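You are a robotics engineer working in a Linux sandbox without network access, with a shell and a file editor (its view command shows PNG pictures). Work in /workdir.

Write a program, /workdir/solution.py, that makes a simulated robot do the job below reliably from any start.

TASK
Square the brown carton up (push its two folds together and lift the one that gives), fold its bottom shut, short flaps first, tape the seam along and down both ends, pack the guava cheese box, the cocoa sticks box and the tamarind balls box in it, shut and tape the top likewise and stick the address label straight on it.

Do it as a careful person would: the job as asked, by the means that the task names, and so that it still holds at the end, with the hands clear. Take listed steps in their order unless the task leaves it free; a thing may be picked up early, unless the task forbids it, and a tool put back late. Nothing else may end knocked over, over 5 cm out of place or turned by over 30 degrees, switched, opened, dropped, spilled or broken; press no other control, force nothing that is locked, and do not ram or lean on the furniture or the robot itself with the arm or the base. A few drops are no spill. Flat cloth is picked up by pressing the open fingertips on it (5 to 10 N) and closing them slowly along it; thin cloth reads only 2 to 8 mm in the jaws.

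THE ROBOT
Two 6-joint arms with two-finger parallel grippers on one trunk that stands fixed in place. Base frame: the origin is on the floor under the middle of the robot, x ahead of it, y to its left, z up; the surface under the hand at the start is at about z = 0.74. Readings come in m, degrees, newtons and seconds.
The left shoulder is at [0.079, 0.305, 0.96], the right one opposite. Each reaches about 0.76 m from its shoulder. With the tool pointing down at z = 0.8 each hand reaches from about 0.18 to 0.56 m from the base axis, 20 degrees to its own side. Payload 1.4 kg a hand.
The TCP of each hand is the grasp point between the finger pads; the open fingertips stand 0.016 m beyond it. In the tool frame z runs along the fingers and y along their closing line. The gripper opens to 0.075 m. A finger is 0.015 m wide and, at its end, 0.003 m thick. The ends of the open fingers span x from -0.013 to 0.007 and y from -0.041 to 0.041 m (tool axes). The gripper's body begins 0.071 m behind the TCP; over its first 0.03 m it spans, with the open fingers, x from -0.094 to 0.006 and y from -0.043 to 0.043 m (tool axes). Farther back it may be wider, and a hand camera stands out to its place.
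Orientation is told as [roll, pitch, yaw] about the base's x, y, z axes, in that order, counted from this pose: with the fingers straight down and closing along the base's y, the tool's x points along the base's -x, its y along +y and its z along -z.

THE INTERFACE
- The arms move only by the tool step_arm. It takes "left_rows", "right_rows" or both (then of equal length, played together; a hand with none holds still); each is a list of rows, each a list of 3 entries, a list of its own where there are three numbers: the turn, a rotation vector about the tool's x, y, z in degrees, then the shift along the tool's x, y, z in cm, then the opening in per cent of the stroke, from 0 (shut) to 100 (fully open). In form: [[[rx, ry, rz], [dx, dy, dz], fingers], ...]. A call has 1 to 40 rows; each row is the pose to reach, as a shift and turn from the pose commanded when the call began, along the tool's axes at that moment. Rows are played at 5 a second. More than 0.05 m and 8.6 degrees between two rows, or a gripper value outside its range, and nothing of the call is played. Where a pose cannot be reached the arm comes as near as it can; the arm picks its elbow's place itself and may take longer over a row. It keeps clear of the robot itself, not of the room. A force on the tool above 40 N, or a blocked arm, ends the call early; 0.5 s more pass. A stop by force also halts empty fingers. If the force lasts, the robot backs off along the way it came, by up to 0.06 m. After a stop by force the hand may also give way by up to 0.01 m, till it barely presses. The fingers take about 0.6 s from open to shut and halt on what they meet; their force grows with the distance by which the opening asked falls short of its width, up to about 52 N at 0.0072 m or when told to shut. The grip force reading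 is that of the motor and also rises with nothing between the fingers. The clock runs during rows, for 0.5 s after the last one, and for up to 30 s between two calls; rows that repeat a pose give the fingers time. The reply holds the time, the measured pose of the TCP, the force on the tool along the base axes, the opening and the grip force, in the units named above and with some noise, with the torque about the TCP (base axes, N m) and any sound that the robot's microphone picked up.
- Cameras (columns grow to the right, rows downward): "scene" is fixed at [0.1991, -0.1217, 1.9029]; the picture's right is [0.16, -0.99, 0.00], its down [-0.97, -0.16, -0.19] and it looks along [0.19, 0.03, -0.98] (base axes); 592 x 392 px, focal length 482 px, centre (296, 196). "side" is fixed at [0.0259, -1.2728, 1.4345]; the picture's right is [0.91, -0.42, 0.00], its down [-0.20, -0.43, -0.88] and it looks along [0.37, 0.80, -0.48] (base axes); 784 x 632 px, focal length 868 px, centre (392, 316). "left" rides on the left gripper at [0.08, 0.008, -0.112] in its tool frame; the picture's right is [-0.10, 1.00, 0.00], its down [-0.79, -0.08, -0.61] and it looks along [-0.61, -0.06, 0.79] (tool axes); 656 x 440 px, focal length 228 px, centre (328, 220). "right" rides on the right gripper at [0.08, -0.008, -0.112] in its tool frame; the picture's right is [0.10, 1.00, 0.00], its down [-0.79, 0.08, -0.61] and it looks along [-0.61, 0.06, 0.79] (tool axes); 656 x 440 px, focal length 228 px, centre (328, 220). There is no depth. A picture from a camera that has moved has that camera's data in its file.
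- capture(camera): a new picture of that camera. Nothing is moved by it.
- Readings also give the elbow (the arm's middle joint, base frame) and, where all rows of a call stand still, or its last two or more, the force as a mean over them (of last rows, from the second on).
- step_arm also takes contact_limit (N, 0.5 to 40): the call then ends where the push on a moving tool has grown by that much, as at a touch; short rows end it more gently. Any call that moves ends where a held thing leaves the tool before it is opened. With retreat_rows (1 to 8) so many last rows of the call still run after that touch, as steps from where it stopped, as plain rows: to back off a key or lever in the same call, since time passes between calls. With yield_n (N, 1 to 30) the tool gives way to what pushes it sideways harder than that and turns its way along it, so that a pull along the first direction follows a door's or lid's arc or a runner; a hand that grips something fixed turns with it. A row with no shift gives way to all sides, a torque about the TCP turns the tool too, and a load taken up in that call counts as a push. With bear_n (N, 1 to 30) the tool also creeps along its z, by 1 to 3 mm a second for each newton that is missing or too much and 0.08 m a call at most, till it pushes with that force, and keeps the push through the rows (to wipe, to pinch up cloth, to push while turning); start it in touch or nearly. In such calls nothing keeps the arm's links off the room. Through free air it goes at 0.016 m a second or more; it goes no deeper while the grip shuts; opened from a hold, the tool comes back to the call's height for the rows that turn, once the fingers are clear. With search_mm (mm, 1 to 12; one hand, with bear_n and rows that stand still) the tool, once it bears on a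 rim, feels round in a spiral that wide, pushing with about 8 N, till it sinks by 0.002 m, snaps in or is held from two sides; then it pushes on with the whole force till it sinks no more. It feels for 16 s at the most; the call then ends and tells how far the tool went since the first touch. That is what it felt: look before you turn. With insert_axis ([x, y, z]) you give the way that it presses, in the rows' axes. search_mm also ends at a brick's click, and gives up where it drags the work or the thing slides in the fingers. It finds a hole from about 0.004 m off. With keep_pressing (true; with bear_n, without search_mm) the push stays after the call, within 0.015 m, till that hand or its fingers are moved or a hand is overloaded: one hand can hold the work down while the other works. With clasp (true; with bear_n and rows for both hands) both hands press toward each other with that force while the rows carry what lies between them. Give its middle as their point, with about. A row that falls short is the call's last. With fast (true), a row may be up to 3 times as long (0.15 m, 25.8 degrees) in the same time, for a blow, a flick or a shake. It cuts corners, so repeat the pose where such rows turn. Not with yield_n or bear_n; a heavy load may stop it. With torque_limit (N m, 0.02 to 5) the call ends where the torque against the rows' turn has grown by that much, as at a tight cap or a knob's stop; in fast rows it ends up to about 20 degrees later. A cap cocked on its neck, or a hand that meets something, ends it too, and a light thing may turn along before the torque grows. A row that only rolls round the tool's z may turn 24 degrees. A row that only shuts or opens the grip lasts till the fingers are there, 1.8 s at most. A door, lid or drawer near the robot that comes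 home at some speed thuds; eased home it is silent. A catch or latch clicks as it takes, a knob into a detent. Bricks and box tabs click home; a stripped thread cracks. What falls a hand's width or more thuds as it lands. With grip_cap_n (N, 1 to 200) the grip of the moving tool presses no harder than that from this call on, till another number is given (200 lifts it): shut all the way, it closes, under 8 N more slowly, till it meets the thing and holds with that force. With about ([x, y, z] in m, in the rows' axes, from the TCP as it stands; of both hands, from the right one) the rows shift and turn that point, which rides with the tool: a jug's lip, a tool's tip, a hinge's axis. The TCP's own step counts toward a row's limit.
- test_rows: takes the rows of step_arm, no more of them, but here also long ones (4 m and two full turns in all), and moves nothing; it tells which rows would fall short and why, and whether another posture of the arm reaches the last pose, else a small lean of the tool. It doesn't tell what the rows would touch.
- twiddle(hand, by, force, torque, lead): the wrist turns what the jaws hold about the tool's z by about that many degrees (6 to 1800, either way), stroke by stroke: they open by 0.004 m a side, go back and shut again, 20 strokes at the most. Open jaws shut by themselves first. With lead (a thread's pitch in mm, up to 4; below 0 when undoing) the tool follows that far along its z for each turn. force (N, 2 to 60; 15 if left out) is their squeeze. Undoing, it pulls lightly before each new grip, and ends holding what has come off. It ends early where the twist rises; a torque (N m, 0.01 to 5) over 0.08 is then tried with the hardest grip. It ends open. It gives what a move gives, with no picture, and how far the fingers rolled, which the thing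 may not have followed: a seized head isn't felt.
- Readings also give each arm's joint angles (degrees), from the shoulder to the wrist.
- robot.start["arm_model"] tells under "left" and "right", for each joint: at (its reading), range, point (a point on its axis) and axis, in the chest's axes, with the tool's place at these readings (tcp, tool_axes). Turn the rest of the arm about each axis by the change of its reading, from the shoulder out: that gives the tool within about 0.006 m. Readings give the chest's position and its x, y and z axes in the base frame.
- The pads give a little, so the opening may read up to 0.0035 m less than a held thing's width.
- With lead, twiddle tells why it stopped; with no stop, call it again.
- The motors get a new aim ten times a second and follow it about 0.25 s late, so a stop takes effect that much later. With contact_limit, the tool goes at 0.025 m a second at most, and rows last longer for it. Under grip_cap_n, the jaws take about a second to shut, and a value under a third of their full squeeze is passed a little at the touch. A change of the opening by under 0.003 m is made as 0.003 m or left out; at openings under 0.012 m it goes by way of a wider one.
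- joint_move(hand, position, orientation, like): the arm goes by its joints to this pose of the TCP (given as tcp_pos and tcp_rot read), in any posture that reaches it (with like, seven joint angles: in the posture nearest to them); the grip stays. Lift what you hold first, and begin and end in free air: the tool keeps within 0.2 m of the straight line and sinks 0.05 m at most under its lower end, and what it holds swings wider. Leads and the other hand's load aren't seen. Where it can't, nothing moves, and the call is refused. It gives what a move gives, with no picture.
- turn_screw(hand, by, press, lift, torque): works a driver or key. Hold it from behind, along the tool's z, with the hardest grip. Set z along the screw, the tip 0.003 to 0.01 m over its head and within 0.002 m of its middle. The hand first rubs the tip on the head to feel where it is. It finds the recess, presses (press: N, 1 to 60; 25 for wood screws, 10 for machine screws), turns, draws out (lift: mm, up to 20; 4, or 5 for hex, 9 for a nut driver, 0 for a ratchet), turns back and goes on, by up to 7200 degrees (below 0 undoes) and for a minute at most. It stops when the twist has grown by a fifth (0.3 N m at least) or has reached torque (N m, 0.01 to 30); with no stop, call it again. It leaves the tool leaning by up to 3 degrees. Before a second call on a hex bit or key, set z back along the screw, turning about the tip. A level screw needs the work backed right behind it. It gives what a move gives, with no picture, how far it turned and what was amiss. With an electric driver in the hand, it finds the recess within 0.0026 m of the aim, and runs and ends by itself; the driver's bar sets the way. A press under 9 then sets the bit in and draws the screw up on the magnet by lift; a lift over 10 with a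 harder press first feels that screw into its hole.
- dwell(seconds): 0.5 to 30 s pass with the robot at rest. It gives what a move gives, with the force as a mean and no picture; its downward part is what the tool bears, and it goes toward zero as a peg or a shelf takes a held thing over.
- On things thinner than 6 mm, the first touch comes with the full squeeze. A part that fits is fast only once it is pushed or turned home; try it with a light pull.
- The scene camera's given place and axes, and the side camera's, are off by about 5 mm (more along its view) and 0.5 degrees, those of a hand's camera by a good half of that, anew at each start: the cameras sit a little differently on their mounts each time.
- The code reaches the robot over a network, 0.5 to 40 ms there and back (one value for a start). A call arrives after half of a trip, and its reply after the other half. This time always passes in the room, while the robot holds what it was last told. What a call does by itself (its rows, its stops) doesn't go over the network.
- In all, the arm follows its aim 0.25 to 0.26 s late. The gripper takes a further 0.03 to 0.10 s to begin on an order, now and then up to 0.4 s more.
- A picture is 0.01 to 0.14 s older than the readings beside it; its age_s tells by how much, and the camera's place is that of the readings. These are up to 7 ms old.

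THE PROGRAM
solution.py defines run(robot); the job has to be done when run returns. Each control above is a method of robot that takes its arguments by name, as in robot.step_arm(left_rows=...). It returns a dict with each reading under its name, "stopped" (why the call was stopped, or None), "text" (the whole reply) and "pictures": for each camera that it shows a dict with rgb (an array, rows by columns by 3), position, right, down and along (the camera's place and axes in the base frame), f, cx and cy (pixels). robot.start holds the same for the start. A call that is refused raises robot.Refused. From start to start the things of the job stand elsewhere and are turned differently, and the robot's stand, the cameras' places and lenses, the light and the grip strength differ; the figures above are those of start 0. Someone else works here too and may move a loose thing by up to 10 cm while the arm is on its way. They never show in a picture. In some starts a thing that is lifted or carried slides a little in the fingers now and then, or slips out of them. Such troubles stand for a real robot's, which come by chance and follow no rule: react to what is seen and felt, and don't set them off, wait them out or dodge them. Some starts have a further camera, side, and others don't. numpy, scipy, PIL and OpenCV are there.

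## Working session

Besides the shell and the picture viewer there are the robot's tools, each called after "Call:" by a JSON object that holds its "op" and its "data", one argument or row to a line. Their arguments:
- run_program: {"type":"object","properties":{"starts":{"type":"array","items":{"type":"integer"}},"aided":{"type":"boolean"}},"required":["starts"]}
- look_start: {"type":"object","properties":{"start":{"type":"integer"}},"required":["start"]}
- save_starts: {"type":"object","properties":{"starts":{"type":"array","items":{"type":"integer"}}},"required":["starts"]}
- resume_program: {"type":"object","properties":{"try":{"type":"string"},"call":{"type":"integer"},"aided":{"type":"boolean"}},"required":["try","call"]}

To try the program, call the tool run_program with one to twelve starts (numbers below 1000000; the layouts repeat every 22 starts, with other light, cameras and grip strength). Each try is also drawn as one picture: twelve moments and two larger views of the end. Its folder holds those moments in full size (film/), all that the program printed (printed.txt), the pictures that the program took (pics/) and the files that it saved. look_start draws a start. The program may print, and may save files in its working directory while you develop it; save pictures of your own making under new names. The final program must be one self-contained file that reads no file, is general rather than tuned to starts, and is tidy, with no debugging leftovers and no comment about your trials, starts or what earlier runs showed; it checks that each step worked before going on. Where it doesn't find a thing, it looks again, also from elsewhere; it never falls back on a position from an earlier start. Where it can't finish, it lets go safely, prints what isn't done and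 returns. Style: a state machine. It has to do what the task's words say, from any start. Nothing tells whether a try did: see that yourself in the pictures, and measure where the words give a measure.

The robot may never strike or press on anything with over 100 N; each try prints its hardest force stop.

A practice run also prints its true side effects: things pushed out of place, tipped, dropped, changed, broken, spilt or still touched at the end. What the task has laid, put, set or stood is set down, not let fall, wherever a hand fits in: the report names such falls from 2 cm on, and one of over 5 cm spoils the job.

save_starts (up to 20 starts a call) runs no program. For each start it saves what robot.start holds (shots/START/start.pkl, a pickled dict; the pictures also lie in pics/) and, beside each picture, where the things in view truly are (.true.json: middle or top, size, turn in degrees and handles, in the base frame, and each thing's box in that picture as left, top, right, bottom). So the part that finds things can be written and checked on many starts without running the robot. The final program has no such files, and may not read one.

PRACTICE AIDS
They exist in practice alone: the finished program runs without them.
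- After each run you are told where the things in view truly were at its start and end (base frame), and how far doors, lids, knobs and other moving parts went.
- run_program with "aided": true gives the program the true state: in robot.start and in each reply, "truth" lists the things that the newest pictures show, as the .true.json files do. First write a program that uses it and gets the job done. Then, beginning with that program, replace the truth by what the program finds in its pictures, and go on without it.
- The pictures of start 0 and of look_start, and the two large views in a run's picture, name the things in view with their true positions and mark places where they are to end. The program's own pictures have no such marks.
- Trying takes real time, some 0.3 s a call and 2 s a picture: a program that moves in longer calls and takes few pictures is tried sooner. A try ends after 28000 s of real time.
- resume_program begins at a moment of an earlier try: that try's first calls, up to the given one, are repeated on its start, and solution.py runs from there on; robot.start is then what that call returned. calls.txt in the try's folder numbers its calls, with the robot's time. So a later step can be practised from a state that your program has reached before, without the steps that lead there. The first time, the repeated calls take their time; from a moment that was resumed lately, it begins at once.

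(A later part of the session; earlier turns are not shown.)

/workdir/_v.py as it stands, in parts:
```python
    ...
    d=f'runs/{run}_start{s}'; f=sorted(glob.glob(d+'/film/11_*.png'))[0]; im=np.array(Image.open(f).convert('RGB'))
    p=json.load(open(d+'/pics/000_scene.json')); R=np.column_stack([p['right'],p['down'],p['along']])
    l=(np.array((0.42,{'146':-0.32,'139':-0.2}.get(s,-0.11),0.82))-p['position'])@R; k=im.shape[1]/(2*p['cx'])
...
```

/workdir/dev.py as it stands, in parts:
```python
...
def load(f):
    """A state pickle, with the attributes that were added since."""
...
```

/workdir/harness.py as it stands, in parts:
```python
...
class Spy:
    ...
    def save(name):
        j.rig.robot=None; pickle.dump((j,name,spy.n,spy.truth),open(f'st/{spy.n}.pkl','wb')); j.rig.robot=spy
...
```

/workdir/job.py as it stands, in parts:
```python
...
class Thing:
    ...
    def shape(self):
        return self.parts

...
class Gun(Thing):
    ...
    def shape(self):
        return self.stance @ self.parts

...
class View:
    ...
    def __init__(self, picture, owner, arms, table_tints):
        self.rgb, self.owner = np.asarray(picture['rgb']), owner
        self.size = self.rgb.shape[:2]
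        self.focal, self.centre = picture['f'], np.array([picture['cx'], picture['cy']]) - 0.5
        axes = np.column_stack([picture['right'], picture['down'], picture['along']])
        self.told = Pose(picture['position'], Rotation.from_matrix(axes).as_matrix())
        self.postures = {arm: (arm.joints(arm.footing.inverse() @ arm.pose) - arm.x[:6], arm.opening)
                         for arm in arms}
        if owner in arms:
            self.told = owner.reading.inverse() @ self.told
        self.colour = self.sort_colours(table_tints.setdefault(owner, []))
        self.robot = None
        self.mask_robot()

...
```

Call:
{"op": "run_program", "data": {
  "starts": [167,158,159,160,161,162,163,164,165,166,168]
}}

```text
start 167: the program ran to its end; ended at 1293 s after 803 calls; force stops 0; side effects: none; picture: runs/176_start167/film.png
truly, at the start (base frame, m): brown carton middle [0.295, -0.157, 0.742], turned -86.0 degrees; guava cheese box middle [0.229, 0.1, 0.756], turned -96.0 degrees; brown carton inside top [0.25, -0.16, 0.813], turned -86.0 degrees; cocoa sticks box middle [0.52, 0.011, 0.758], turned 7.0 degrees; tamarind balls box middle [0.325, 0.048, 0.759], turned -153.0 degrees; address label middle [0.329, 0.195, 0.815], turned -65.0 degrees; brown carton left wall middle [0.292, -0.121, 0.748], turned to 2.0 degrees (shut 90.0, open 0.0); label feeder middle [0.363, 0.211, 0.777], turned -65.0 degrees; brown carton left bottom flap middle [0.21, -0.127, 0.748], turned to 0.0 degrees (shut 90.0, open 0.0); brown carton left top flap middle [0.375, -0.116, 0.748], turned to 0.0 degrees (shut 90.0, open 0.0); brown carton front bottom flap middle [0.209, -0.163, 0.742], turned to 0.0 degrees (shut 90.0, open 0.0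); brown carton front top flap middle [0.381, -0.151, 0.742], turned to 0.0 degrees (shut 90.0, open 0.0); brown carton back wall middle [0.305, -0.296, 0.751], turned to 178.0 degrees (shut 90.0, open 0.0); brown carton back bottom flap middle [0.218, -0.302, 0.751], turned to 0.0 degrees (shut 90.0, open 0.0); brown carton back top flap middle [0.391, -0.29, 0.751], turned to 0.0 degrees (shut 90.0, open 0.0); brown carton right wall middle [0.307, -0.331, 0.744], turned to 2.0 degrees (shut 90.0, open 0.0)
truly, at the end (base frame, m): brown carton middle [0.346, -0.105, 0.792], turned 92.0 degrees; guava cheese box middle [0.406, -0.158, 0.763], turned 180.0 degrees; brown carton inside top [0.418, -0.102, 0.748], turned 92.0 degrees; cocoa sticks box middle [0.417, -0.099, 0.765], turned -178.0 degrees; tamarind balls box middle [0.398, -0.048, 0.766], turned -175.0 degrees; address label middle [0.384, -0.101, 0.845], turned -176.0 degrees; red tape gun middle [0.39, -0.541, 0.769], turned 14.0 degrees
truly, parts that move: brown carton left wall turns from 90 (shut) to 0 (open) degrees: 2 at the start, 2 to 135 on the way, 89.6 at the end; brown carton left bottom flap turns from 90 (shut) to 0 (open) degrees: 0 at the start, 0 to 93.9 on the way, 89.7 at the end; brown carton left top flap turns from 90 (shut) to 0 (open) degrees: 0 at the start, 0 to 95.5 on the way, 90 at the end; brown carton front bottom flap turns from 90 (shut) to 0 (open) degrees: 0 at the start, 0 to 90.4 on the way, 90 at the end; brown carton front top flap turns from 90 (shut) to 0 (open) degrees: 0 at the start, -4.6 to 90.3 on the way, 90.3 at the end; brown carton back wall turns from 90 (shut) to 0 (open) degrees: 178 at the start, 45 to 178 on the way, 90.4 at the end; brown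 carton back bottom flap turns from 90 (shut) to 0 (open) degrees: 0 at the start, -2.7 to 90.3 on the way, 90 at the end; brown carton back top flap turns from 90 (shut) to 0 (open) degrees: 0 at the start, -1.9 to 90.3 on the way, 90.3 at the end
While trying to make room: the left hand has lost what it held.
While trying to pack the third box: the left hand has lost what it held.
Done.

start 158: the program ran to its end; ended at 1307 s after 829 calls; force stops 0; side effects: none; picture: runs/176_start158/film.png
truly, at the start (base frame, m): guava cheese box middle [0.325, 0.209, 0.756], turned 9.0 degrees; brown carton inside top [0.521, -0.103, 0.813], turned -154.0 degrees; cocoa sticks box middle [0.484, 0.239, 0.758], turned 3.0 degrees; tamarind balls box middle [0.29, 0.111, 0.759], turned 108.0 degrees; address label middle [0.493, 0.14, 0.815], turned -90.0 degrees; brown carton back bottom flap middle [0.377, -0.127, 0.751], turned to 0.0 degrees (shut 90.0, open 0.0); brown carton right bottom flap middle [0.347, -0.147, 0.744], turned to -0.0 degrees (shut 90.0, open 0.0); brown carton back wall middle [0.415, -0.205, 0.751], turned to 178.0 degrees (shut 90.0, open 0.0); brown carton right wall middle [0.384, -0.221, 0.744], turned to 2.0 degrees (shut 90.0, open 0.0); brown carton front bottom flap middle [0.503, -0.065, 0.742], turned to 0.0 degrees (shut 90.0, open 0.0); brown carton left bottom flap middle [0.536, -0.053, 0.748], turned to 0.0 degrees (shut 90.0, open 0.0); brown carton right top flap middle [0.42, -0.294, 0.744], turned to -0.0 degrees (shut 90.0, open 0.0); brown carton back top flap middle [0.454, -0.282, 0.751], turned to 0.0 degrees (shut 90.0, open 0.0); brown carton left wall middle [0.572, -0.127, 0.748],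 turned to 2.0 degrees (shut 90.0, open 0.0); brown carton front top flap middle [0.579, -0.22, 0.742], turned to 0.0 degrees (shut 90.0, open 0.0); label feeder middle [0.531, 0.14, 0.777], turned -90.0 degrees
truly, at the end (base frame, m): brown carton middle [0.352, -0.109, 0.792], turned 91.0 degrees; guava cheese box middle [0.412, -0.053, 0.763], turned 3.0 degrees; brown carton inside top [0.424, -0.108, 0.748], turned 91.0 degrees; cocoa sticks box middle [0.42, -0.111, 0.761], turned 180.0 degrees; tamarind balls box middle [0.404, -0.166, 0.766], turned 180.0 degrees; address label middle [0.388, -0.109, 0.845], turned -176.0 degrees; red tape gun middle [0.453, -0.545, 0.769], turned 9.0 degrees
truly, parts that move: brown carton back bottom flap turns from 90 (shut) to 0 (open) degrees: 0 at the start, -3.4 to 90.3 on the way, 90 at the end; brown carton right bottom flap turns from 90 (shut) to 0 (open) degrees: -0 at the start, -0 to 96.9 on the way, 89.7 at the end; brown carton back wall turns from 90 (shut) to 0 (open) degrees: 178 at the start, 45 to 178 on the way, 90.2 at the end; brown carton right wall turns from 90 (shut) to 0 (open) degrees: 2 at the start, 2 to 135 on the way, 89.8 at the end; brown carton front bottom flap turns from 90 (shut) to 0 (open) degrees: 0 at the start, -2.1 to 90.4 on the way, 90 at the end; brown carton left bottom flap turns from 90 (shut) to 0 (open) degrees: 0 at the start, 0 to 94 on the way, 89.7 at the end; brown carton right top flap turns from 90 (shut) to 0 (open) degrees: -0 at the start, -0 to 94.6 on the way, 90 at the end; brown carton back top flap turns from 90 (shut) to 0 (open) degrees: 0 at the start, -1.8 to 90.3 on the way, 90.2 at the end
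Done.

start 159: the program ran to its end; ended at 1229 s after 783 calls; force stops 0; side effects: none; picture: runs/176_start159/film.png
truly, at the start (base frame, m): brown carton middle [0.435, -0.235, 0.742], turned -100.0 degrees; guava cheese box middle [0.403, 0.15, 0.756], turned -50.0 degrees; brown carton inside top [0.391, -0.227, 0.813], turned -100.0 degrees; cocoa sticks box middle [0.559, 0.014, 0.758], turned 168.0 degrees; tamarind balls box middle [0.393, 0.037, 0.759], turned 136.0 degrees; address label middle [0.562, 0.139, 0.815], turned -94.0 degrees; brown carton left bottom flap middle [0.361, -0.185, 0.748], turned to 0.0 degrees (shut 90.0, open 0.0); brown carton front bottom flap middle [0.35, -0.219, 0.742], turned to 0.0 degrees (shut 90.0, open 0.0); brown carton left wall middle [0.442, -0.2, 0.748], turned to 2.0 degrees (shut 90.0, open 0.0); brown carton back bottom flap middle [0.325, -0.357, 0.751], turned to 0.0 degrees (shut 90.0, open 0.0); brown carton back wall middle [0.41, -0.372, 0.751], turned to 178.0 degrees (shut 90.0, open 0.0); brown carton left top flap middle [0.523, -0.215, 0.748], turned to 0.0 degrees (shut 90.0, open 0.0); brown carton front top flap middle [0.52, -0.25, 0.742], turned to 0.0 degrees (shut 90.0, open 0.0); brown carton right bottom flap middle [0.322, -0.392, 0.744], turned to -0.0 degrees (shut 90.0, open 0.0); brown carton right wall middle [0.404, -0.407, 0.744], turned to 2.0 degrees (shut 90.0, open 0.0); brown carton back top flap middle [0.495, -0.388, 0.751], turned to 0.0 degrees (shut 90.0, open 0.0)
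truly, at the end (base frame, m): brown carton middle [0.352, -0.116, 0.792], turned 93.0 degrees; guava cheese box middle [0.412, -0.057, 0.763], turned 6.0 degrees; brown carton inside top [0.424, -0.112, 0.748], turned 93.0 degrees; cocoa sticks box middle [0.418, -0.11, 0.761], turned -177.0 degrees; tamarind balls box middle [0.404, -0.172, 0.766], turned 0.0 degrees; address label middle [0.389, -0.112, 0.845], turned -176.0 degrees; red tape gun middle [0.545, -0.572, 0.769], turned -6.0 degrees
truly, parts that move: brown carton left bottom flap turns from 90 (shut) to 0 (open) degrees: 0 at the start, 0 to 95.3 on the way, 89.7 at the end; brown carton front bottom flap turns from 90 (shut) to 0 (open) degrees: 0 at the start, 0 to 90.3 on the way, 90 at the end; brown carton left wall turns from 90 (shut) to 0 (open) degrees: 2 at the start, 2 to 135 on the way, 89.9 at the end; brown carton back bottom flap turns from 90 (shut) to 0 (open) degrees: 0 at the start, -2.6 to 90.3 on the way, 90 at the end; brown carton back wall turns from 90 (shut) to 0 (open) degrees: 178 at the start, 45 to 178 on the way, 90.1 at the end; brown carton left top flap turns from 90 (shut) to 0 (open) degrees: 0 at the start, 0 to 95 on the way, 90 at the end; brown carton front top flap turns from 90 (shut) to 0 (open) degrees: 0 at the start, -3 to 90.3 on the way, 90.3 at the end; brown carton right bottom flap turns from 90 (shut) to 0 (open) degrees: -0 at the start, -0 to 91.5 on the way, 89.7 at the end
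Done.

start 160: the program ran to its end; ended at 1192 s after 746 calls; force stops 0; side effects: none; picture: runs/176_start160/film.png
truly, at the start (base frame, m): brown carton middle [0.443, -0.206, 0.742], turned -103.0 degrees; guava cheese box middle [0.438, 0.205, 0.756], turned 118.0 degrees; brown carton inside top [0.399, -0.196, 0.813], turned -103.0 degrees; cocoa sticks box middle [0.478, 0.018, 0.758], turned -13.0 degrees; tamarind balls box middle [0.35, 0.073, 0.759], turned -85.0 degrees; address label middle [0.54, 0.129, 0.815], turned -82.0 degrees; brown carton front bottom flap middle [0.359, -0.186, 0.742], turned to 0.0 degrees (shut 90.0, open 0.0); brown carton left bottom flap middle [0.37, -0.153, 0.748], turned to 0.0 degrees (shut 90.0, open 0.0); brown carton left wall middle [0.451, -0.172, 0.748], turned to 2.0 degrees (shut 90.0, open 0.0); brown carton back bottom flap middle [0.327, -0.322, 0.751], turned to 0.0 degrees (shut 90.0, open 0.0); brown carton back wall middle [0.411, -0.342, 0.751], turned to 178.0 degrees (shut 90.0, open 0.0); brown carton right bottom flap middle [0.322, -0.357, 0.744], turned to -0.0 degrees (shut 90.0, open 0.0); brown carton right wall middle [0.403, -0.376, 0.744], turned to 2.0 degrees (shut 90.0, open 0.0); brown carton left top flap middle [0.531, -0.19, 0.748], turned to 0.0 degrees (shut 90.0, open 0.0); brown carton front top flap middle [0.527, -0.225, 0.742], turned to 0.0 degrees (shut 90.0, open 0.0); brown carton back top flap middle [0.495, -0.362, 0.751], turned to 0.0 degrees (shut 90.0, open 0.0)
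truly, at the end (base frame, m): brown carton middle [0.346, -0.106, 0.792], turned 89.0 degrees; guava cheese box middle [0.401, -0.104, 0.759], turned 179.0 degrees; brown carton inside top [0.418, -0.107, 0.748], turned 89.0 degrees; cocoa sticks box middle [0.418, -0.048, 0.765], turned 2.0 degrees; tamarind balls box middle [0.394, -0.163, 0.766], turned -3.0 degrees; address label middle [0.381, -0.102, 0.845], turned 180.0 degrees; red tape gun middle [0.5, -0.584, 0.769], turned -11.0 degrees
truly, parts that move: brown carton front bottom flap turns from 90 (shut) to 0 (open) degrees: 0 at the start, 0 to 90.4 on the way, 90 at the end; brown carton left bottom flap turns from 90 (shut) to 0 (open) degrees: 0 at the start, 0 to 98.1 on the way, 89.7 at the end; brown carton left wall turns from 90 (shut) to 0 (open) degrees: 2 at the start, 2 to 135 on the way, 89.2 at the end; brown carton back bottom flap turns from 90 (shut) to 0 (open) degrees: 0 at the start, -2 to 90.3 on the way, 90 at the end; brown carton back wall turns from 90 (shut) to 0 (open) degrees: 178 at the start, 45 to 178 on the way, 90.8 at the end; brown carton right bottom flap turns from 90 (shut) to 0 (open) degrees: -0 at the start, -0 to 101.7 on the way, 89.7 at the end; brown carton right wall turns from 90 (shut) to 0 (open) degrees: 2 at the start, 2 to 135 on the way, 89.2 at the end; brown carton left top flap turns from 90 (shut) to 0 (open) degrees: 0 at the start, 0 to 97.8 on the way, 89.9 at the end
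Done.

start 161: the program ran to its end; ended at 1220 s after 780 calls; force stops 0; side effects: none; picture: runs/176_start161/film.png
truly, at the start (base frame, m): guava cheese box middle [0.328, 0.146, 0.756], turned 42.0 degrees; brown carton inside top [0.316, -0.268, 0.813], turned -71.0 degrees; cocoa sticks box middle [0.367, -0.074, 0.758], turned -3.0 degrees; tamarind balls box middle [0.31, 0.013, 0.759], turned 91.0 degrees; address label middle [0.493, 0.088, 0.815], turned -68.0 degrees; brown carton left bottom flap middle [0.268, -0.247, 0.748], turned to 0.0 degrees (shut 90.0, open 0.0); brown carton front bottom flap middle [0.276, -0.282, 0.742], turned to 0.0 degrees (shut 90.0, open 0.0); brown carton left wall middle [0.346, -0.221, 0.748], turned to 2.0 degrees (shut 90.0, open 0.0); brown carton left top flap middle [0.424, -0.194, 0.748], turned to 0.0 degrees (shut 90.0, open 0.0); brown carton back bottom flap middle [0.321, -0.414, 0.751], turned to 0.0 degrees (shut 90.0, open 0.0); brown carton front top flap middle [0.44, -0.226, 0.742], turned to 0.0 degrees (shut 90.0, open 0.0); brown carton back wall middle [0.403, -0.386, 0.751], turned to 178.0 degrees (shut 90.0, open 0.0); brown carton right bottom flap middle [0.336, -0.446, 0.744], turned to -0.0 degrees (shut 90.0, open 0.0); brown carton right wall middle [0.414, -0.42, 0.744], turned to 2.0 degrees (shut 90.0, open 0.0); brown carton back top flap middle [0.485, -0.359, 0.751], turned to 0.0 degrees (shut 90.0, open 0.0); brown carton right top flap middle [0.492, -0.393, 0.744], turned to -0.0 degrees (shut 90.0, open 0.0)
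truly, at the end (base frame, m): brown carton middle [0.352, -0.2, 0.792], turned 92.0 degrees; guava cheese box middle [0.414, -0.252, 0.763], turned -1.0 degrees; brown carton inside top [0.424, -0.198, 0.748], turned 92.0 degrees; cocoa sticks box middle [0.422, -0.194, 0.761], turned 1.0 degrees; tamarind balls box middle [0.401, -0.142, 0.766], turned -174.0 degrees; address label middle [0.388, -0.188, 0.845], turned -177.0 degrees; red tape gun middle [0.467, -0.602, 0.769], turned 30.0 degrees; brown carton left top flap middle [0.426, -0.269, 0.839], turned to 89.9 degrees (shut 90.0, open 0.0); brown carton left wall middle [0.427, -0.304, 0.792], turned to 89.9 degrees (shut 90.0, open 0.0)
truly, parts that move: brown carton left bottom flap turns from 90 (shut) to 0 (open) degrees: 0 at the start, 0 to 95 on the way, 89.7 at the end; brown carton front bottom flap turns from 90 (shut) to 0 (open) degrees: 0 at the start, 0 to 90.4 on the way, 90 at the end; brown carton left wall turns from 90 (shut) to 0 (open) degrees: 2 at the start, 2 to 135 on the way, 89.9 at the end; brown carton left top flap turns from 90 (shut) to 0 (open) degrees: 0 at the start, 0 to 95.1 on the way, 89.9 at the end; brown carton back bottom flap turns from 90 (shut) to 0 (open) degrees: 0 at the start, -1.3 to 90.3 on the way, 90 at the end; brown carton front top flap turns from 90 (shut) to 0 (open) degrees: 0 at the start, -4.5 to 90.4 on the way, 90.3 at the end; brown carton back wall turns from 90 (shut) to 0 (open) degrees: 178 at the start, 45 to 178 on the way, 90.1 at the end; brown carton right bottom flap turns from 90 (shut) to 0 (open) degrees: -0 at the start, -0 to 95.9 on the way, 89.7 at the end
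Done.

start 162: the program ran to its end; ended at 1322 s after 837 calls; force stops 0; side effects: none; picture: runs/176_start162/film.png
truly, at the start (base frame, m): brown carton middle [0.468, -0.128, 0.742], turned 7.0 degrees; guava cheese box middle [0.415, 0.228, 0.756], turned -167.0 degrees; brown carton inside top [0.473, -0.172, 0.813], turned 7.0 degrees; cocoa sticks box middle [0.42, 0.352, 0.758], turned 148.0 degrees; tamarind balls box middle [0.46, 0.125, 0.759], turned 89.0 degrees; address label middle [0.533, 0.213, 0.815], turned -94.0 degrees; brown carton left top flap middle [0.423, -0.051, 0.748], turned to 0.0 degrees (shut 90.0, open 0.0); brown carton left wall middle [0.433, -0.132, 0.748], turned to 2.0 degrees (shut 90.0, open 0.0); brown carton front top flap middle [0.457, -0.042, 0.742], turned to 0.0 degrees (shut 90.0, open 0.0); brown carton left bottom flap middle [0.443, -0.214, 0.748], turned to 0.0 degrees (shut 90.0, open 0.0); brown carton front bottom flap middle [0.478, -0.214, 0.742], turned to 0.0 degrees (shut 90.0, open 0.0); brown carton back top flap middle [0.596, -0.026, 0.751], turned to 0.0 degrees (shut 90.0, open 0.0); brown carton back wall middle [0.607, -0.111, 0.751], turned to 178.0 degrees (shut 90.0, open 0.0); brown carton back bottom flap middle [0.617, -0.197, 0.751], turned to 0.0 degrees (shut 90.0, open 0.0); brown carton right top flap middle [0.632, -0.025, 0.744], turned to -0.0 degrees (shut 90.0, open 0.0); brown carton right bottom flap middle [0.652, -0.189, 0.744], turned to -0.0 degrees (shut 90.0, open 0.0)
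truly, at the end (base frame, m): brown carton middle [0.345, -0.103, 0.792], turned 94.0 degrees; guava cheese box middle [0.403, -0.044, 0.763], turned -174.0 degrees; brown carton inside top [0.417, -0.098, 0.748], turned 94.0 degrees; cocoa sticks box middle [0.409, -0.096, 0.761], turned -176.0 degrees; tamarind balls box middle [0.401, -0.157, 0.766], turned -178.0 degrees; address label middle [0.381, -0.096, 0.845], turned -174.0 degrees; red tape gun middle [0.534, -0.425, 0.769], turned 9.0 degrees
truly, parts that move: brown carton left top flap turns from 90 (shut) to 0 (open) degrees: 0 at the start, 0 to 93.9 on the way, 90 at the end; brown carton left wall turns from 90 (shut) to 0 (open) degrees: 2 at the start, 2 to 135 on the way, 89.7 at the end; brown carton front top flap turns from 90 (shut) to 0 (open) degrees: 0 at the start, -3.4 to 90.3 on the way, 90.3 at the end; brown carton left bottom flap turns from 90 (shut) to 0 (open) degrees: 0 at the start, 0 to 94.2 on the way, 89.7 at the end; brown carton front bottom flap turns from 90 (shut) to 0 (open) degrees: 0 at the start, 0 to 90.3 on the way, 90 at the end; brown carton back top flap turns from 90 (shut) to 0 (open) degrees: 0 at the start, -3 to 90.3 on the way, 90.2 at the end; brown carton back wall turns from 90 (shut) to 0 (open) degrees: 178 at the start, 45 to 178 on the way, 90.3 at the end; brown carton back bottom flap turns from 90 (shut) to 0 (open) degrees: 0 at the start, -3.6 to 90.3 on the way, 90 at the end
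Done.

start 163: the program ran to its end; ended at 1195 s after 772 calls; force stops 0; side effects: none; picture: runs/176_start163/film.png
truly, at the start (base frame, m): brown carton middle [0.376, -0.155, 0.742], turned -66.0 degrees; guava cheese box middle [0.503, 0.315, 0.756], turned -63.0 degrees; brown carton inside top [0.335, -0.173, 0.813], turned -66.0 degrees; cocoa sticks box middle [0.562, 0.018, 0.758], turned 149.0 degrees; tamarind balls box middle [0.306, 0.098, 0.759], turned -104.0 degrees; address label middle [0.537, 0.18, 0.815], turned -87.0 degrees; brown carton front bottom flap middle [0.297, -0.19, 0.742], turned to 0.0 degrees (shut 90.0, open 0.0); brown carton left bottom flap middle [0.286, -0.157, 0.748], turned to 0.0 degrees (shut 90.0, open 0.0); brown carton left wall middle [0.362, -0.123, 0.748], turned to 2.0 degrees (shut 90.0, open 0.0); brown carton back bottom flap middle [0.354, -0.318, 0.751], turned to 0.0 degrees (shut 90.0, open 0.0); brown carton back wall middle [0.433, -0.283, 0.751], turned to 178.0 degrees (shut 90.0, open 0.0); brown carton left top flap middle [0.437, -0.089, 0.748], turned to 0.0 degrees (shut 90.0, open 0.0); brown carton front top flap middle [0.455, -0.12, 0.742], turned to 0.0 degrees (shut 90.0, open 0.0); brown carton right bottom flap middle [0.372, -0.349, 0.744], turned to -0.0 degrees (shut 90.0, open 0.0); brown carton right wall middle [0.447, -0.315, 0.744], turned to 2.0 degrees (shut 90.0, open 0.0); brown carton back top flap middle [0.512, -0.248, 0.751], turned to 0.0 degrees (shut 90.0, open 0.0)
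truly, at the end (base frame, m): brown carton middle [0.35, -0.108, 0.792], turned 91.0 degrees; guava cheese box middle [0.409, -0.103, 0.759], turned 3.0 degrees; brown carton inside top [0.422, -0.107, 0.748], turned 91.0 degrees; cocoa sticks box middle [0.417, -0.048, 0.765], turned -176.0 degrees; tamarind balls box middle [0.4, -0.163, 0.766], turned -179.0 degrees; address label middle [0.385, -0.103, 0.845], turned -177.0 degrees; red tape gun middle [0.517, -0.447, 0.769], turned 13.0 degrees
truly, parts that move: brown carton front bottom flap turns from 90 (shut) to 0 (open) degrees: 0 at the start, 0 to 90.4 on the way, 90 at the end; brown carton left bottom flap turns from 90 (shut) to 0 (open) degrees: 0 at the start, 0 to 94.6 on the way, 89.7 at the end; brown carton left wall turns from 90 (shut) to 0 (open) degrees: 2 at the start, 2 to 135 on the way, 89.3 at the end; brown carton back bottom flap turns from 90 (shut) to 0 (open) degrees: 0 at the start, -4.3 to 90.3 on the way, 90 at the end; brown carton back wall turns from 90 (shut) to 0 (open) degrees: 178 at the start, 45 to 178 on the way, 90.7 at the end; brown carton left top flap turns from 90 (shut) to 0 (open) degrees: 0 at the start, 0 to 93.4 on the way, 89.9 at the end; brown carton front top flap turns from 90 (shut) to 0 (open) degrees: 0 at the start, -4.3 to 90.3 on the way, 90.3 at the end; brown carton right bottom flap turns from 90 (shut) to 0 (open) degrees: -0 at the start, -0 to 95.9 on the way, 89.7 at the end
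Done.

start 164: the program ran to its end; ended at 1218 s after 763 calls; force stops 0; side effects: none; picture: runs/176_start164/film.png
truly, at the start (base frame, m): brown carton middle [0.503, -0.135, 0.742], turned -98.0 degrees; guava cheese box middle [0.367, 0.151, 0.756], turned -1.0 degrees; brown carton inside top [0.459, -0.129, 0.813], turned -98.0 degrees; cocoa sticks box middle [0.544, 0.039, 0.758], turned -3.0 degrees; tamarind balls box middle [0.49, 0.128, 0.759], turned -77.0 degrees; address label middle [0.571, 0.175, 0.815], turned -82.0 degrees; brown carton front bottom flap middle [0.418, -0.123, 0.742], turned to 0.0 degrees (shut 90.0, open 0.0); brown carton left bottom flap middle [0.426, -0.089, 0.748], turned to 0.0 degrees (shut 90.0, open 0.0); brown carton back bottom flap middle [0.399, -0.262, 0.751], turned to 0.0 degrees (shut 90.0, open 0.0); brown carton right bottom flap middle [0.398, -0.297, 0.744], turned to -0.0 degrees (shut 90.0, open 0.0); brown carton left wall middle [0.508, -0.1, 0.748], turned to 2.0 degrees (shut 90.0, open 0.0); brown carton back wall middle [0.484, -0.273, 0.751], turned to 178.0 degrees (shut 90.0, open 0.0); brown carton right wall middle [0.479, -0.308, 0.744], turned to 2.0 degrees (shut 90.0, open 0.0); brown carton left top flap middle [0.589, -0.111, 0.748], turned to 0.0 degrees (shut 90.0, open 0.0); brown carton front top flap middle [0.589, -0.146, 0.742], turned to 0.0 degrees (shut 90.0, open 0.0); brown carton back top flap middle [0.57, -0.285, 0.751], turned to 0.0 degrees (shut 90.0, open 0.0)
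truly, at the end (base frame, m): brown carton middle [0.368, -0.106, 0.792], turned 91.0 degrees; guava cheese box middle [0.428, -0.162, 0.763], turned -2.0 degrees; brown carton inside top [0.44, -0.105, 0.748], turned 91.0 degrees; cocoa sticks box middle [0.436, -0.104, 0.761], turned 0.0 degrees; tamarind balls box middle [0.416, -0.047, 0.766], turned 2.0 degrees; address label middle [0.403, -0.103, 0.845], turned -178.0 degrees; red tape gun middle [0.498, -0.461, 0.769], turned 18.0 degrees
truly, parts that move: brown carton front bottom flap turns from 90 (shut) to 0 (open) degrees: 0 at the start, 0 to 90.4 on the way, 90 at the end; brown carton left bottom flap turns from 90 (shut) to 0 (open) degrees: 0 at the start, 0 to 96.1 on the way, 89.7 at the end; brown carton back bottom flap turns from 90 (shut) to 0 (open) degrees: 0 at the start, -1.2 to 90.3 on the way, 90 at the end; brown carton right bottom flap turns from 90 (shut) to 0 (open) degrees: -0 at the start, -0 to 98.5 on the way, 89.7 at the end; brown carton left wall turns from 90 (shut) to 0 (open) degrees: 2 at the start, 2 to 135 on the way, 89.4 at the end; brown carton back wall turns from 90 (shut) to 0 (open) degrees: 178 at the start, 45 to 178 on the way, 90.6 at the end; brown carton right wall turns from 90 (shut) to 0 (open) degrees: 2 at the start, 2 to 135 on the way, 89.4 at the end; brown carton left top flap turns from 90 (shut) to 0 (open) degrees: 0 at the start, 0 to 102 on the way, 90 at the end
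Done.

start 165: the program ran to its end; ended at 1255 s after 805 calls; force stops 0; side effects: none; picture: runs/176_start165/film.png
truly, at the start (base frame, m): guava cheese box middle [0.288, 0.057, 0.756], turned 58.0 degrees; brown carton inside top [0.359, -0.213, 0.813], turned -76.0 degrees; cocoa sticks box middle [0.369, -0.049, 0.758], turned 0.0 degrees; tamarind balls box middle [0.476, 0.006, 0.759], turned -87.0 degrees; address label middle [0.559, 0.033, 0.815], turned -96.0 degrees; brown carton front bottom flap middle [0.319, -0.223, 0.742], turned to 0.0 degrees (shut 90.0, open 0.0); brown carton left bottom flap middle [0.314, -0.188, 0.748], turned to 0.0 degrees (shut 90.0, open 0.0); brown carton back bottom flap middle [0.352, -0.359, 0.751], turned to 0.0 degrees (shut 90.0, open 0.0); brown carton left wall middle [0.394, -0.168, 0.748], turned to 2.0 degrees (shut 90.0, open 0.0); brown carton right bottom flap middle [0.364, -0.392, 0.744], turned to -0.0 degrees (shut 90.0, open 0.0); brown carton back wall middle [0.436, -0.338, 0.751], turned to 178.0 degrees (shut 90.0, open 0.0); brown carton left top flap middle [0.474, -0.148, 0.748], turned to 0.0 degrees (shut 90.0, open 0.0); brown carton front top flap middle [0.486, -0.182, 0.742], turned to 0.0 degrees (shut 90.0, open 0.0); brown carton back top flap middle [0.52, -0.317, 0.751], turned to 0.0 degrees (shut 90.0, open 0.0); brown carton right top flap middle [0.524, -0.352, 0.744], turned to -0.0 degrees (shut 90.0, open 0.0); red tape gun middle [0.406, -0.531, 0.769], turned 8.0 degrees
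truly, at the end (base frame, m): brown carton middle [0.342, -0.123, 0.792], turned 92.0 degrees; guava cheese box middle [0.404, -0.178, 0.763], turned 0.0 degrees; brown carton inside top [0.413, -0.122, 0.748], turned 92.0 degrees; cocoa sticks box middle [0.412, -0.062, 0.765], turned -176.0 degrees; tamarind balls box middle [0.394, -0.12, 0.762], turned 2.0 degrees; address label middle [0.38, -0.118, 0.845], turned -177.0 degrees; red tape gun middle [0.407, -0.53, 0.769], turned 6.0 degrees
truly, parts that move: brown carton front bottom flap turns from 90 (shut) to 0 (open) degrees: 0 at the start, 0 to 90.4 on the way, 90 at the end; brown carton left bottom flap turns from 90 (shut) to 0 (open) degrees: 0 at the start, 0 to 93.3 on the way, 89.7 at the end; brown carton back bottom flap turns from 90 (shut) to 0 (open) degrees: 0 at the start, -1.3 to 90.3 on the way, 90 at the end; brown carton left wall turns from 90 (shut) to 0 (open) degrees: 2 at the start, 2 to 135 on the way, 89.7 at the end; brown carton right bottom flap turns from 90 (shut) to 0 (open) degrees: -0 at the start, -0 to 91.8 on the way, 89.7 at the end; brown carton back wall turns from 90 (shut) to 0 (open) degrees: 178 at the start, 45 to 178 on the way, 90.3 at the end; brown carton left top flap turns from 90 (shut) to 0 (open) degrees: 0 at the start, 0 to 94.3 on the way, 89.9 at the end; brown carton front top flap turns from 90 (shut) to 0 (open) degrees: 0 at the start, -4.3 to 90.4 on the way, 90.3 at the end
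While trying to tape the top: the right hand has lost what it held.
Done.

start 166: the program ran to its end; ended at 1378 s after 872 calls; force stops 0; side effects: none; picture: runs/176_start166/film.png
truly, at the start (base frame, m): brown carton middle [0.428, -0.217, 0.742], turned 172.0 degrees; guava cheese box middle [0.274, 0.069, 0.756], turned 112.0 degrees; brown carton inside top [0.434, -0.173, 0.813], turned 172.0 degrees; cocoa sticks box middle [0.53, 0.043, 0.758], turned -110.0 degrees; tamarind balls box middle [0.401, 0.091, 0.759], turned -72.0 degrees; address label middle [0.47, 0.216, 0.815], turned -74.0 degrees; brown carton back wall middle [0.289, -0.197, 0.751], turned to 178.0 degrees (shut 90.0, open 0.0); brown carton back top flap middle [0.277, -0.283, 0.751], turned to 0.0 degrees (shut 90.0, open 0.0); brown carton right top flap middle [0.243, -0.274, 0.744], turned to -0.0 degrees (shut 90.0, open 0.0); brown carton back bottom flap middle [0.302, -0.112, 0.751], turned to 0.0 degrees (shut 90.0, open 0.0); brown carton front top flap middle [0.416, -0.303, 0.742], turned to 0.0 degrees (shut 90.0, open 0.0); brown carton left wall middle [0.463, -0.222, 0.748], turned to 2.0 degrees (shut 90.0, open 0.0); brown carton left top flap middle [0.451, -0.304, 0.748], turned to 0.0 degrees (shut 90.0, open 0.0); brown carton front bottom flap middle [0.44, -0.132, 0.742], turned to 0.0 degrees (shut 90.0, open 0.0); brown carton left bottom flap middle [0.474, -0.14, 0.748], turned to 0.0 degrees (shut 90.0, open 0.0); label feeder middle [0.506, 0.227, 0.777], turned -74.0 degrees
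truly, at the end (base frame, m): brown carton middle [0.357, -0.102, 0.792], turned 90.0 degrees; guava cheese box middle [0.419, -0.161, 0.763], turned 178.0 degrees; brown carton inside top [0.429, -0.102, 0.748], turned 90.0 degrees; cocoa sticks box middle [0.427, -0.098, 0.761], turned -1.0 degrees; tamarind balls box middle [0.399, -0.042, 0.766], turned 3.0 degrees; address label middle [0.393, -0.102, 0.845], turned -179.0 degrees; red tape gun middle [0.406, -0.52, 0.769], turned -5.0 degrees
truly, parts that move: brown carton back wall turns from 90 (shut) to 0 (open) degrees: 178 at the start, 45 to 178 on the way, 90.1 at the end; brown carton back top flap turns from 90 (shut) to 0 (open) degrees: 0 at the start, -1.9 to 90.3 on the way, 90.2 at the end; brown carton right top flap turns from 90 (shut) to 0 (open) degrees: -0 at the start, -0 to 95.5 on the way, 90 at the end; brown carton back bottom flap turns from 90 (shut) to 0 (open) degrees: 0 at the start, -3.7 to 90.3 on the way, 90 at the end; brown carton front top flap turns from 90 (shut) to 0 (open) degrees: 0 at the start, -3.9 to 90.4 on the way, 90.3 at the end; brown carton left wall turns from 90 (shut) to 0 (open) degrees: 2 at the start, 2 to 135 on the way, 89.9 at the end; brown carton left top flap turns from 90 (shut) to 0 (open) degrees: 0 at the start, 0 to 94.8 on the way, 90 at the end; brown carton front bottom flap turns from 90 (shut) to 0 (open) degrees: 0 at the start, 0 to 90.4 on the way, 90 at the end
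Done.

start 168: the program ran to its end; ended at 1256 s after 803 calls; force stops 0; side effects: none; picture: runs/176_start168/film.png
truly, at the start (base frame, m): brown carton middle [0.297, -0.304, 0.742], turned 4.0 degrees; guava cheese box middle [0.352, 0.073, 0.756], turned 157.0 degrees; brown carton inside top [0.3, -0.349, 0.813], turned 4.0 degrees; cocoa sticks box middle [0.397, -0.093, 0.758], turned 106.0 degrees; tamarind balls box middle [0.266, -0.063, 0.759], turned -131.0 degrees; address label middle [0.539, -0.002, 0.815], turned -53.0 degrees; brown carton left bottom flap middle [0.267, -0.389, 0.748], turned to 0.0 degrees (shut 90.0, open 0.0); brown carton front bottom flap middle [0.303, -0.39, 0.742], turned to 0.0 degrees (shut 90.0, open 0.0); brown carton left wall middle [0.262, -0.307, 0.748], turned to 2.0 degrees (shut 90.0, open 0.0); brown carton back bottom flap middle [0.442, -0.381, 0.751], turned to 0.0 degrees (shut 90.0, open 0.0); brown carton left top flap middle [0.256, -0.224, 0.748], turned to 0.0 degrees (shut 90.0, open 0.0); brown carton back wall middle [0.436, -0.295, 0.751], turned to 178.0 degrees (shut 90.0, open 0.0); brown carton front top flap middle [0.291, -0.218, 0.742], turned to 0.0 degrees (shut 90.0, open 0.0); brown carton right bottom flap middle [0.477, -0.375, 0.744], turned to -0.0 degrees (shut 90.0, open 0.0); red tape gun middle [0.425, -0.589, 0.769], turned 24.0 degrees; brown carton back top flap middle [0.43, -0.209, 0.751], turned to 0.0 degrees (shut 90.0, open 0.0)
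truly, at the end (base frame, m): brown carton middle [0.342, -0.322, 0.792], turned 91.0 degrees; guava cheese box middle [0.404, -0.375, 0.763], turned 179.0 degrees; brown carton inside top [0.414, -0.321, 0.748], turned 91.0 degrees; cocoa sticks box middle [0.416, -0.317, 0.761], turned 0.0 degrees; tamarind balls box middle [0.394, -0.26, 0.766], turned 3.0 degrees; address label middle [0.38, -0.315, 0.845], turned -178.0 degrees; brown carton left top flap middle [0.415, -0.392, 0.839], turned to 90.0 degrees (shut 90.0, open 0.0); brown carton left wall middle [0.416, -0.427, 0.792], turned to 89.8 degrees (shut 90.0, open 0.0); brown carton front top flap middle [0.378, -0.321, 0.843], turned to 90.3 degrees (shut 90.0, open 0.0); brown carton back top flap middle [0.45, -0.32, 0.843], turned to 90.2 degrees (shut 90.0, open 0.0); red tape gun middle [0.425, -0.588, 0.769], turned 24.0 degrees; brown carton right top flap middle [0.413, -0.249, 0.839], turned to 90.0 degrees (shut 90.0, open 0.0); brown carton back wall middle [0.486, -0.319, 0.792], turned to 90.2 degrees (shut 90.0, open 0.0); brown carton left bottom flap middle [0.415, -0.392, 0.745], turned to 89.7 degrees (shut 90.0, open 0.0)
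truly, parts that move: brown carton left bottom flap turns from 90 (shut) to 0 (open) degrees: 0 at the start, 0 to 94.4 on the way, 89.7 at the end; brown carton front bottom flap turns from 90 (shut) to 0 (open) degrees: 0 at the start, 0 to 90.4 on the way, 90 at the end; brown carton left wall turns from 90 (shut) to 0 (open) degrees: 2 at the start, 2 to 135 on the way, 89.8 at the end; brown carton back bottom flap turns from 90 (shut) to 0 (open) degrees: 0 at the start, -2.1 to 90.3 on the way, 90 at the end; brown carton left top flap turns from 90 (shut) to 0 (open) degrees: 0 at the start, 0 to 92.3 on the way, 90 at the end; brown carton back wall turns from 90 (shut) to 0 (open) degrees: 178 at the start, 45 to 178 on the way, 90.2 at the end; brown carton front top flap turns from 90 (shut) to 0 (open) degrees: 0 at the start, -3.2 to 90.4 on the way, 90.3 at the end; brown carton right bottom flap turns from 90 (shut) to 0 (open) degrees: -0 at the start, -0 to 95.5 on the way, 89.7 at the end
Done.
```

```bash
cd /workdir && cmp job.py solution.py && python3 - <<'E'
import glob,json,numpy as np,cv2,re
from PIL import Image
S={'167':(-.10,(.39,-.541)),'158':(-.108,(.453,-.545)),'159':(-.112,(.545,-.572)),'160':(-.107,(.5,-.584)),'161':(-.198,(.467,-.602)),'162':(-.098,(.534,-.425)),'163':(-.107,(.517,-.447)),'164':(-.105,(.498,-.461)),'165':(-.122,(.407,-.53)),'166':(-.102,(.406,-.52)),'168':(-.321,(.425,-.588))}
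def crop(f,p,at,half,px,tag):
    im=np.array(Image.open(f).convert('RGB')); R=np.column_stack([p['right'],p['down'],p['along']])
    l=(np.array(at)-p['position'])@R; k=im.shape[1]/(2*p['cx'])
    c=(l[:2]/l[2]*p['f']+(p['cx'],p['cy']))*k; r=half*p['f']/l[2]*k; sc=px/(2*r)
    o=cv2.warpAffine(im,np.c_[np.eye(2)*sc,-(c-r)*sc],(px,px),flags=cv2.INTER_CUBIC); cv2.putText(o,tag,(4,16),0,0.5,(255,255,0),2); return o
def sheet(ims,n,f):
    ims=ims+[0*ims[0]]*(-len(ims)%n); Image.fromarray(np.vstack([np.hstack(ims[i:i+n]) for i in range(0,len(ims),n)])).save(f)
A=[];B=[]
for s,(y,g) in S.items():
    d=f'runs/176_start{s}'; p=json.load(open(d+'/pics/000_scene.json')); fs=sorted(glob.glob(d+'/film/*.png'))
    A.append(crop(fs[-1],p,(0.42,y,0.82),0.16,300,s))
    B+= [crop(fs[0],p,(*g,0.77),0.19,190,s+' start'),crop(fs[-2],p,(*g,0.77),0.19,190,'end')]
    n=0
    for f in sorted(glob.glob(d+'/pics/*_right.json')):
        q=json.load(open(f)); 
        if q['position'][1]<-0.33 and 0.90<q['position'][2]<0.93 and q['along'][2]<-0.7 and -110<np.degrees(np.arctan2(q['right'][1],q['right'][0]))<-20: n+=1
    print(s,'gun takes',n, 'side' if glob.glob(d+'/pics/000_side.png') else '', [f.split('_')[-1][:-4] for f in fs])
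sheet(A,4,'tmp/endA.png'); sheet(B,8,'tmp/endB.png')
E
```

```text
167 gun takes 2 side ['0s', '165s', '375s', '568s', '747s', '811s', '904s', '1019s', '1172s', '1206s', '1238s', '1293s']
158 gun takes 2 side ['0s', '212s', '392s', '692s', '776s', '840s', '922s', '1026s', '1168s', '1214s', '1240s', '1307s']
159 gun takes 2 side ['0s', '175s', '406s', '634s', '755s', '809s', '841s', '959s', '1104s', '1144s', '1176s', '1229s']
160 gun takes 2 side ['0s', '129s', '310s', '518s', '632s', '718s', '799s', '855s', '935s', '1069s', '1139s', '1192s']
161 gun takes 2 side ['0s', '163s', '355s', '554s', '732s', '788s', '825s', '932s', '1096s', '1131s', '1166s', '1220s']
162 gun takes 2 side ['0s', '166s', '385s', '610s', '773s', '856s', '921s', '1065s', '1187s', '1227s', '1268s', '1322s']
163 gun takes 2 side ['0s', '166s', '295s', '535s', '700s', '750s', '815s', '869s', '1047s', '1129s', '1141s', '1195s']
164 gun takes 2 side ['0s', '167s', '279s', '538s', '702s', '796s', '820s', '937s', '1088s', '1152s', '1165s', '1218s']
165 gun takes 3 side ['0s', '166s', '342s', '496s', '728s', '781s', '868s', '980s', '1134s', '1172s', '1203s', '1255s']
166 gun takes 2 side ['0s', '242s', '425s', '590s', '841s', '928s', '991s', '1051s', '1187s', '1270s', '1312s', '1378s']
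168 gun takes 2 side ['0s', '205s', '359s', '622s', '736s', '812s', '877s', '1079s', '1117s', '1161s', '1189s', '1256s']
```

View /workdir/tmp/endA.png

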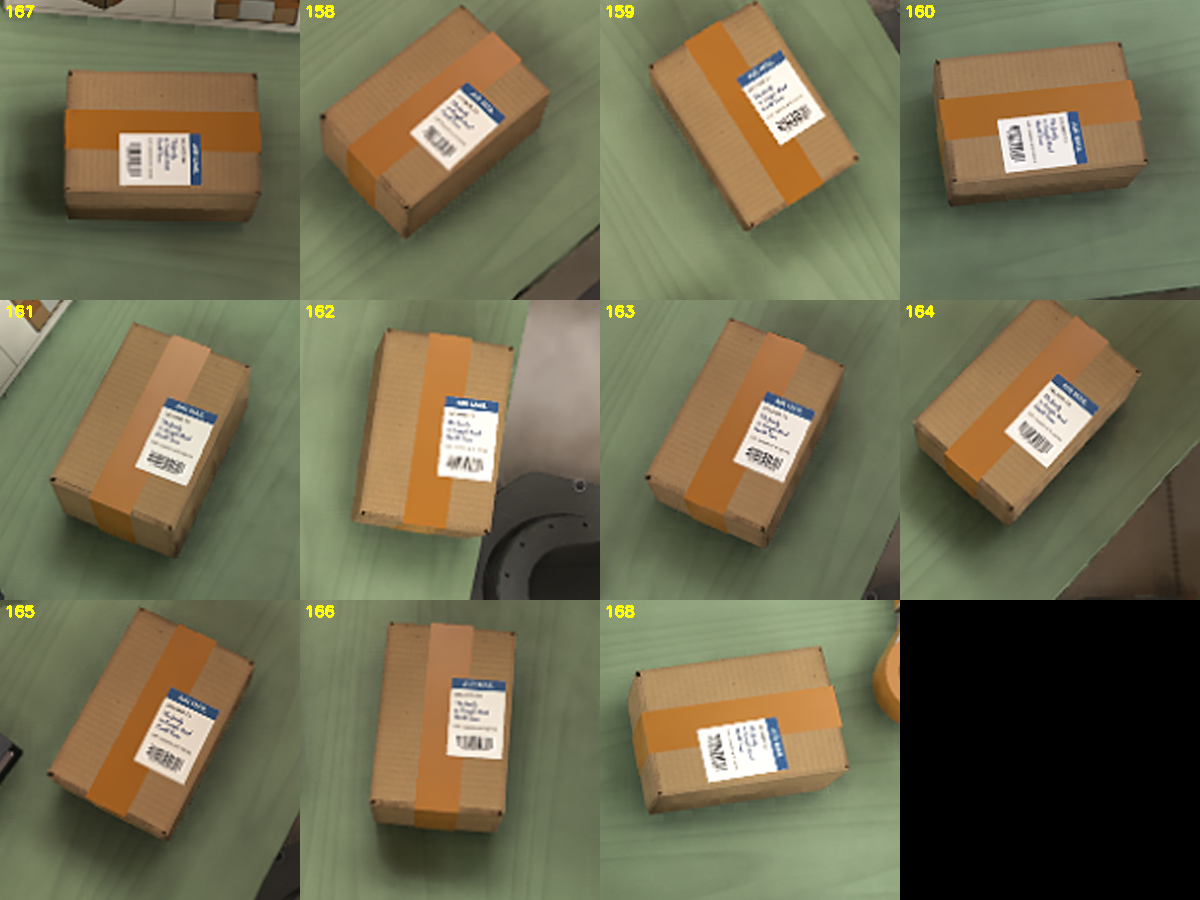

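View /workdir/tmp/endB.png

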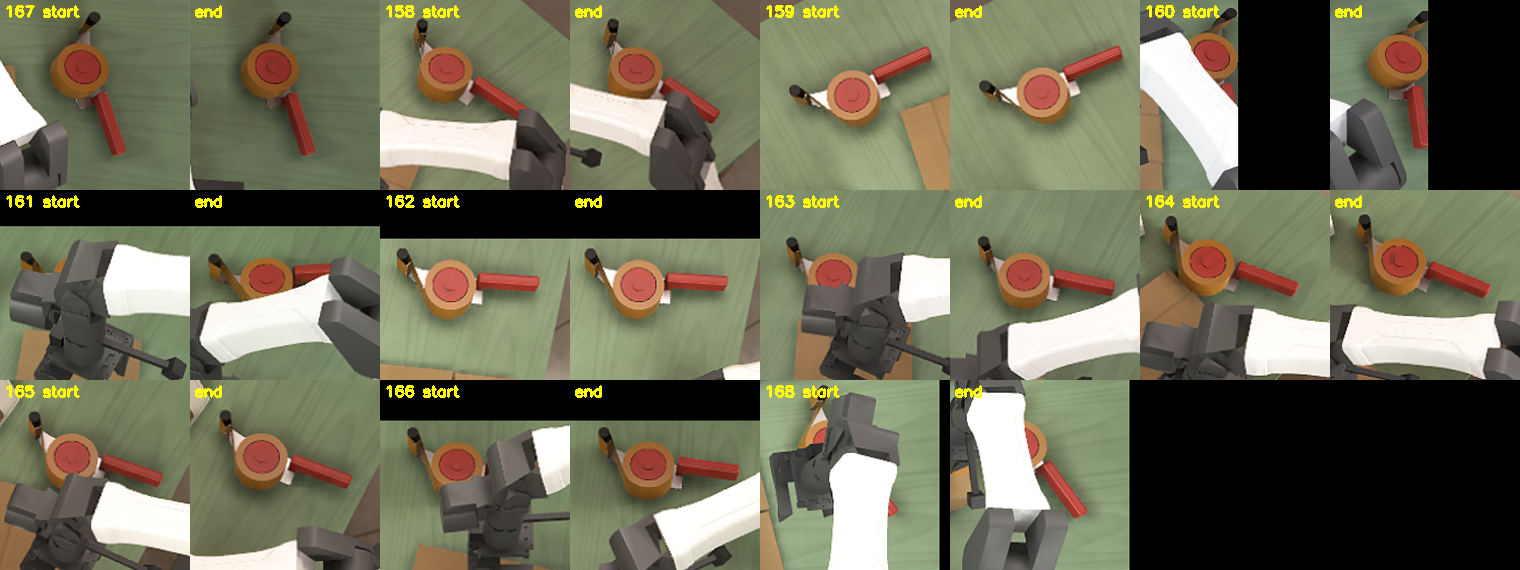

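```bash
cd /workdir && python3 - <<'E'
import glob,json,numpy as np,cv2,os
from PIL import Image
S={'167':-.10,'158':-.108,'159':-.112,'160':-.107,'161':-.198,'162':-.098,'163':-.107,'164':-.105,'165':-.122,'166':-.102,'168':-.321}
def crop(f,at,half,px,tag):
    p=json.load(open(f[:-4]+'.json')); im=np.array(Image.open(f).convert('RGB')); R=np.column_stack([p['right'],p['down'],p['along']])
    l=(np.array(at)-p['position'])@R; c=(l[:2]/l[2]*p['f']+(p['cx'],p['cy'])); r=half*p['f']/l[2]; sc=px/(2*r)
    o=cv2.warpAffine(im,np.c_[np.eye(2)*sc,-(c-r)*sc],(px,px),flags=cv2.INTER_CUBIC); cv2.putText(o,tag,(4,16),0,0.5,(255,255,0),2); return o
A=[]
for s,y in S.items():
    fs=sorted(glob.glob(f'runs/176_start{s}/pics/*.png'),key=lambda f:int(os.path.basename(f).split('_')[0])); run=0
    for i,f in enumerate(fs):
        if f.endswith('scene.png') and run>=13 and int(os.path.basename(f).split('_')[0])>150:
            sc=[g for g in fs[i:] if g.endswith('scene.png')]
            A+=[crop(sc[0],(0.42,y,0.82),0.18,240,s+' bottom'),crop(sc[3],(0.42,y,0.82),0.18,240,'turning')]; break
        run=run+1 if f.endswith('right.png') else 0
A+=[0*A[0]]*(-len(A)%6); Image.fromarray(np.vstack([np.hstack(A[i:i+6]) for i in range(0,len(A),6)])).save('tmp/bot.png')
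E
```

```text
(no output)
```

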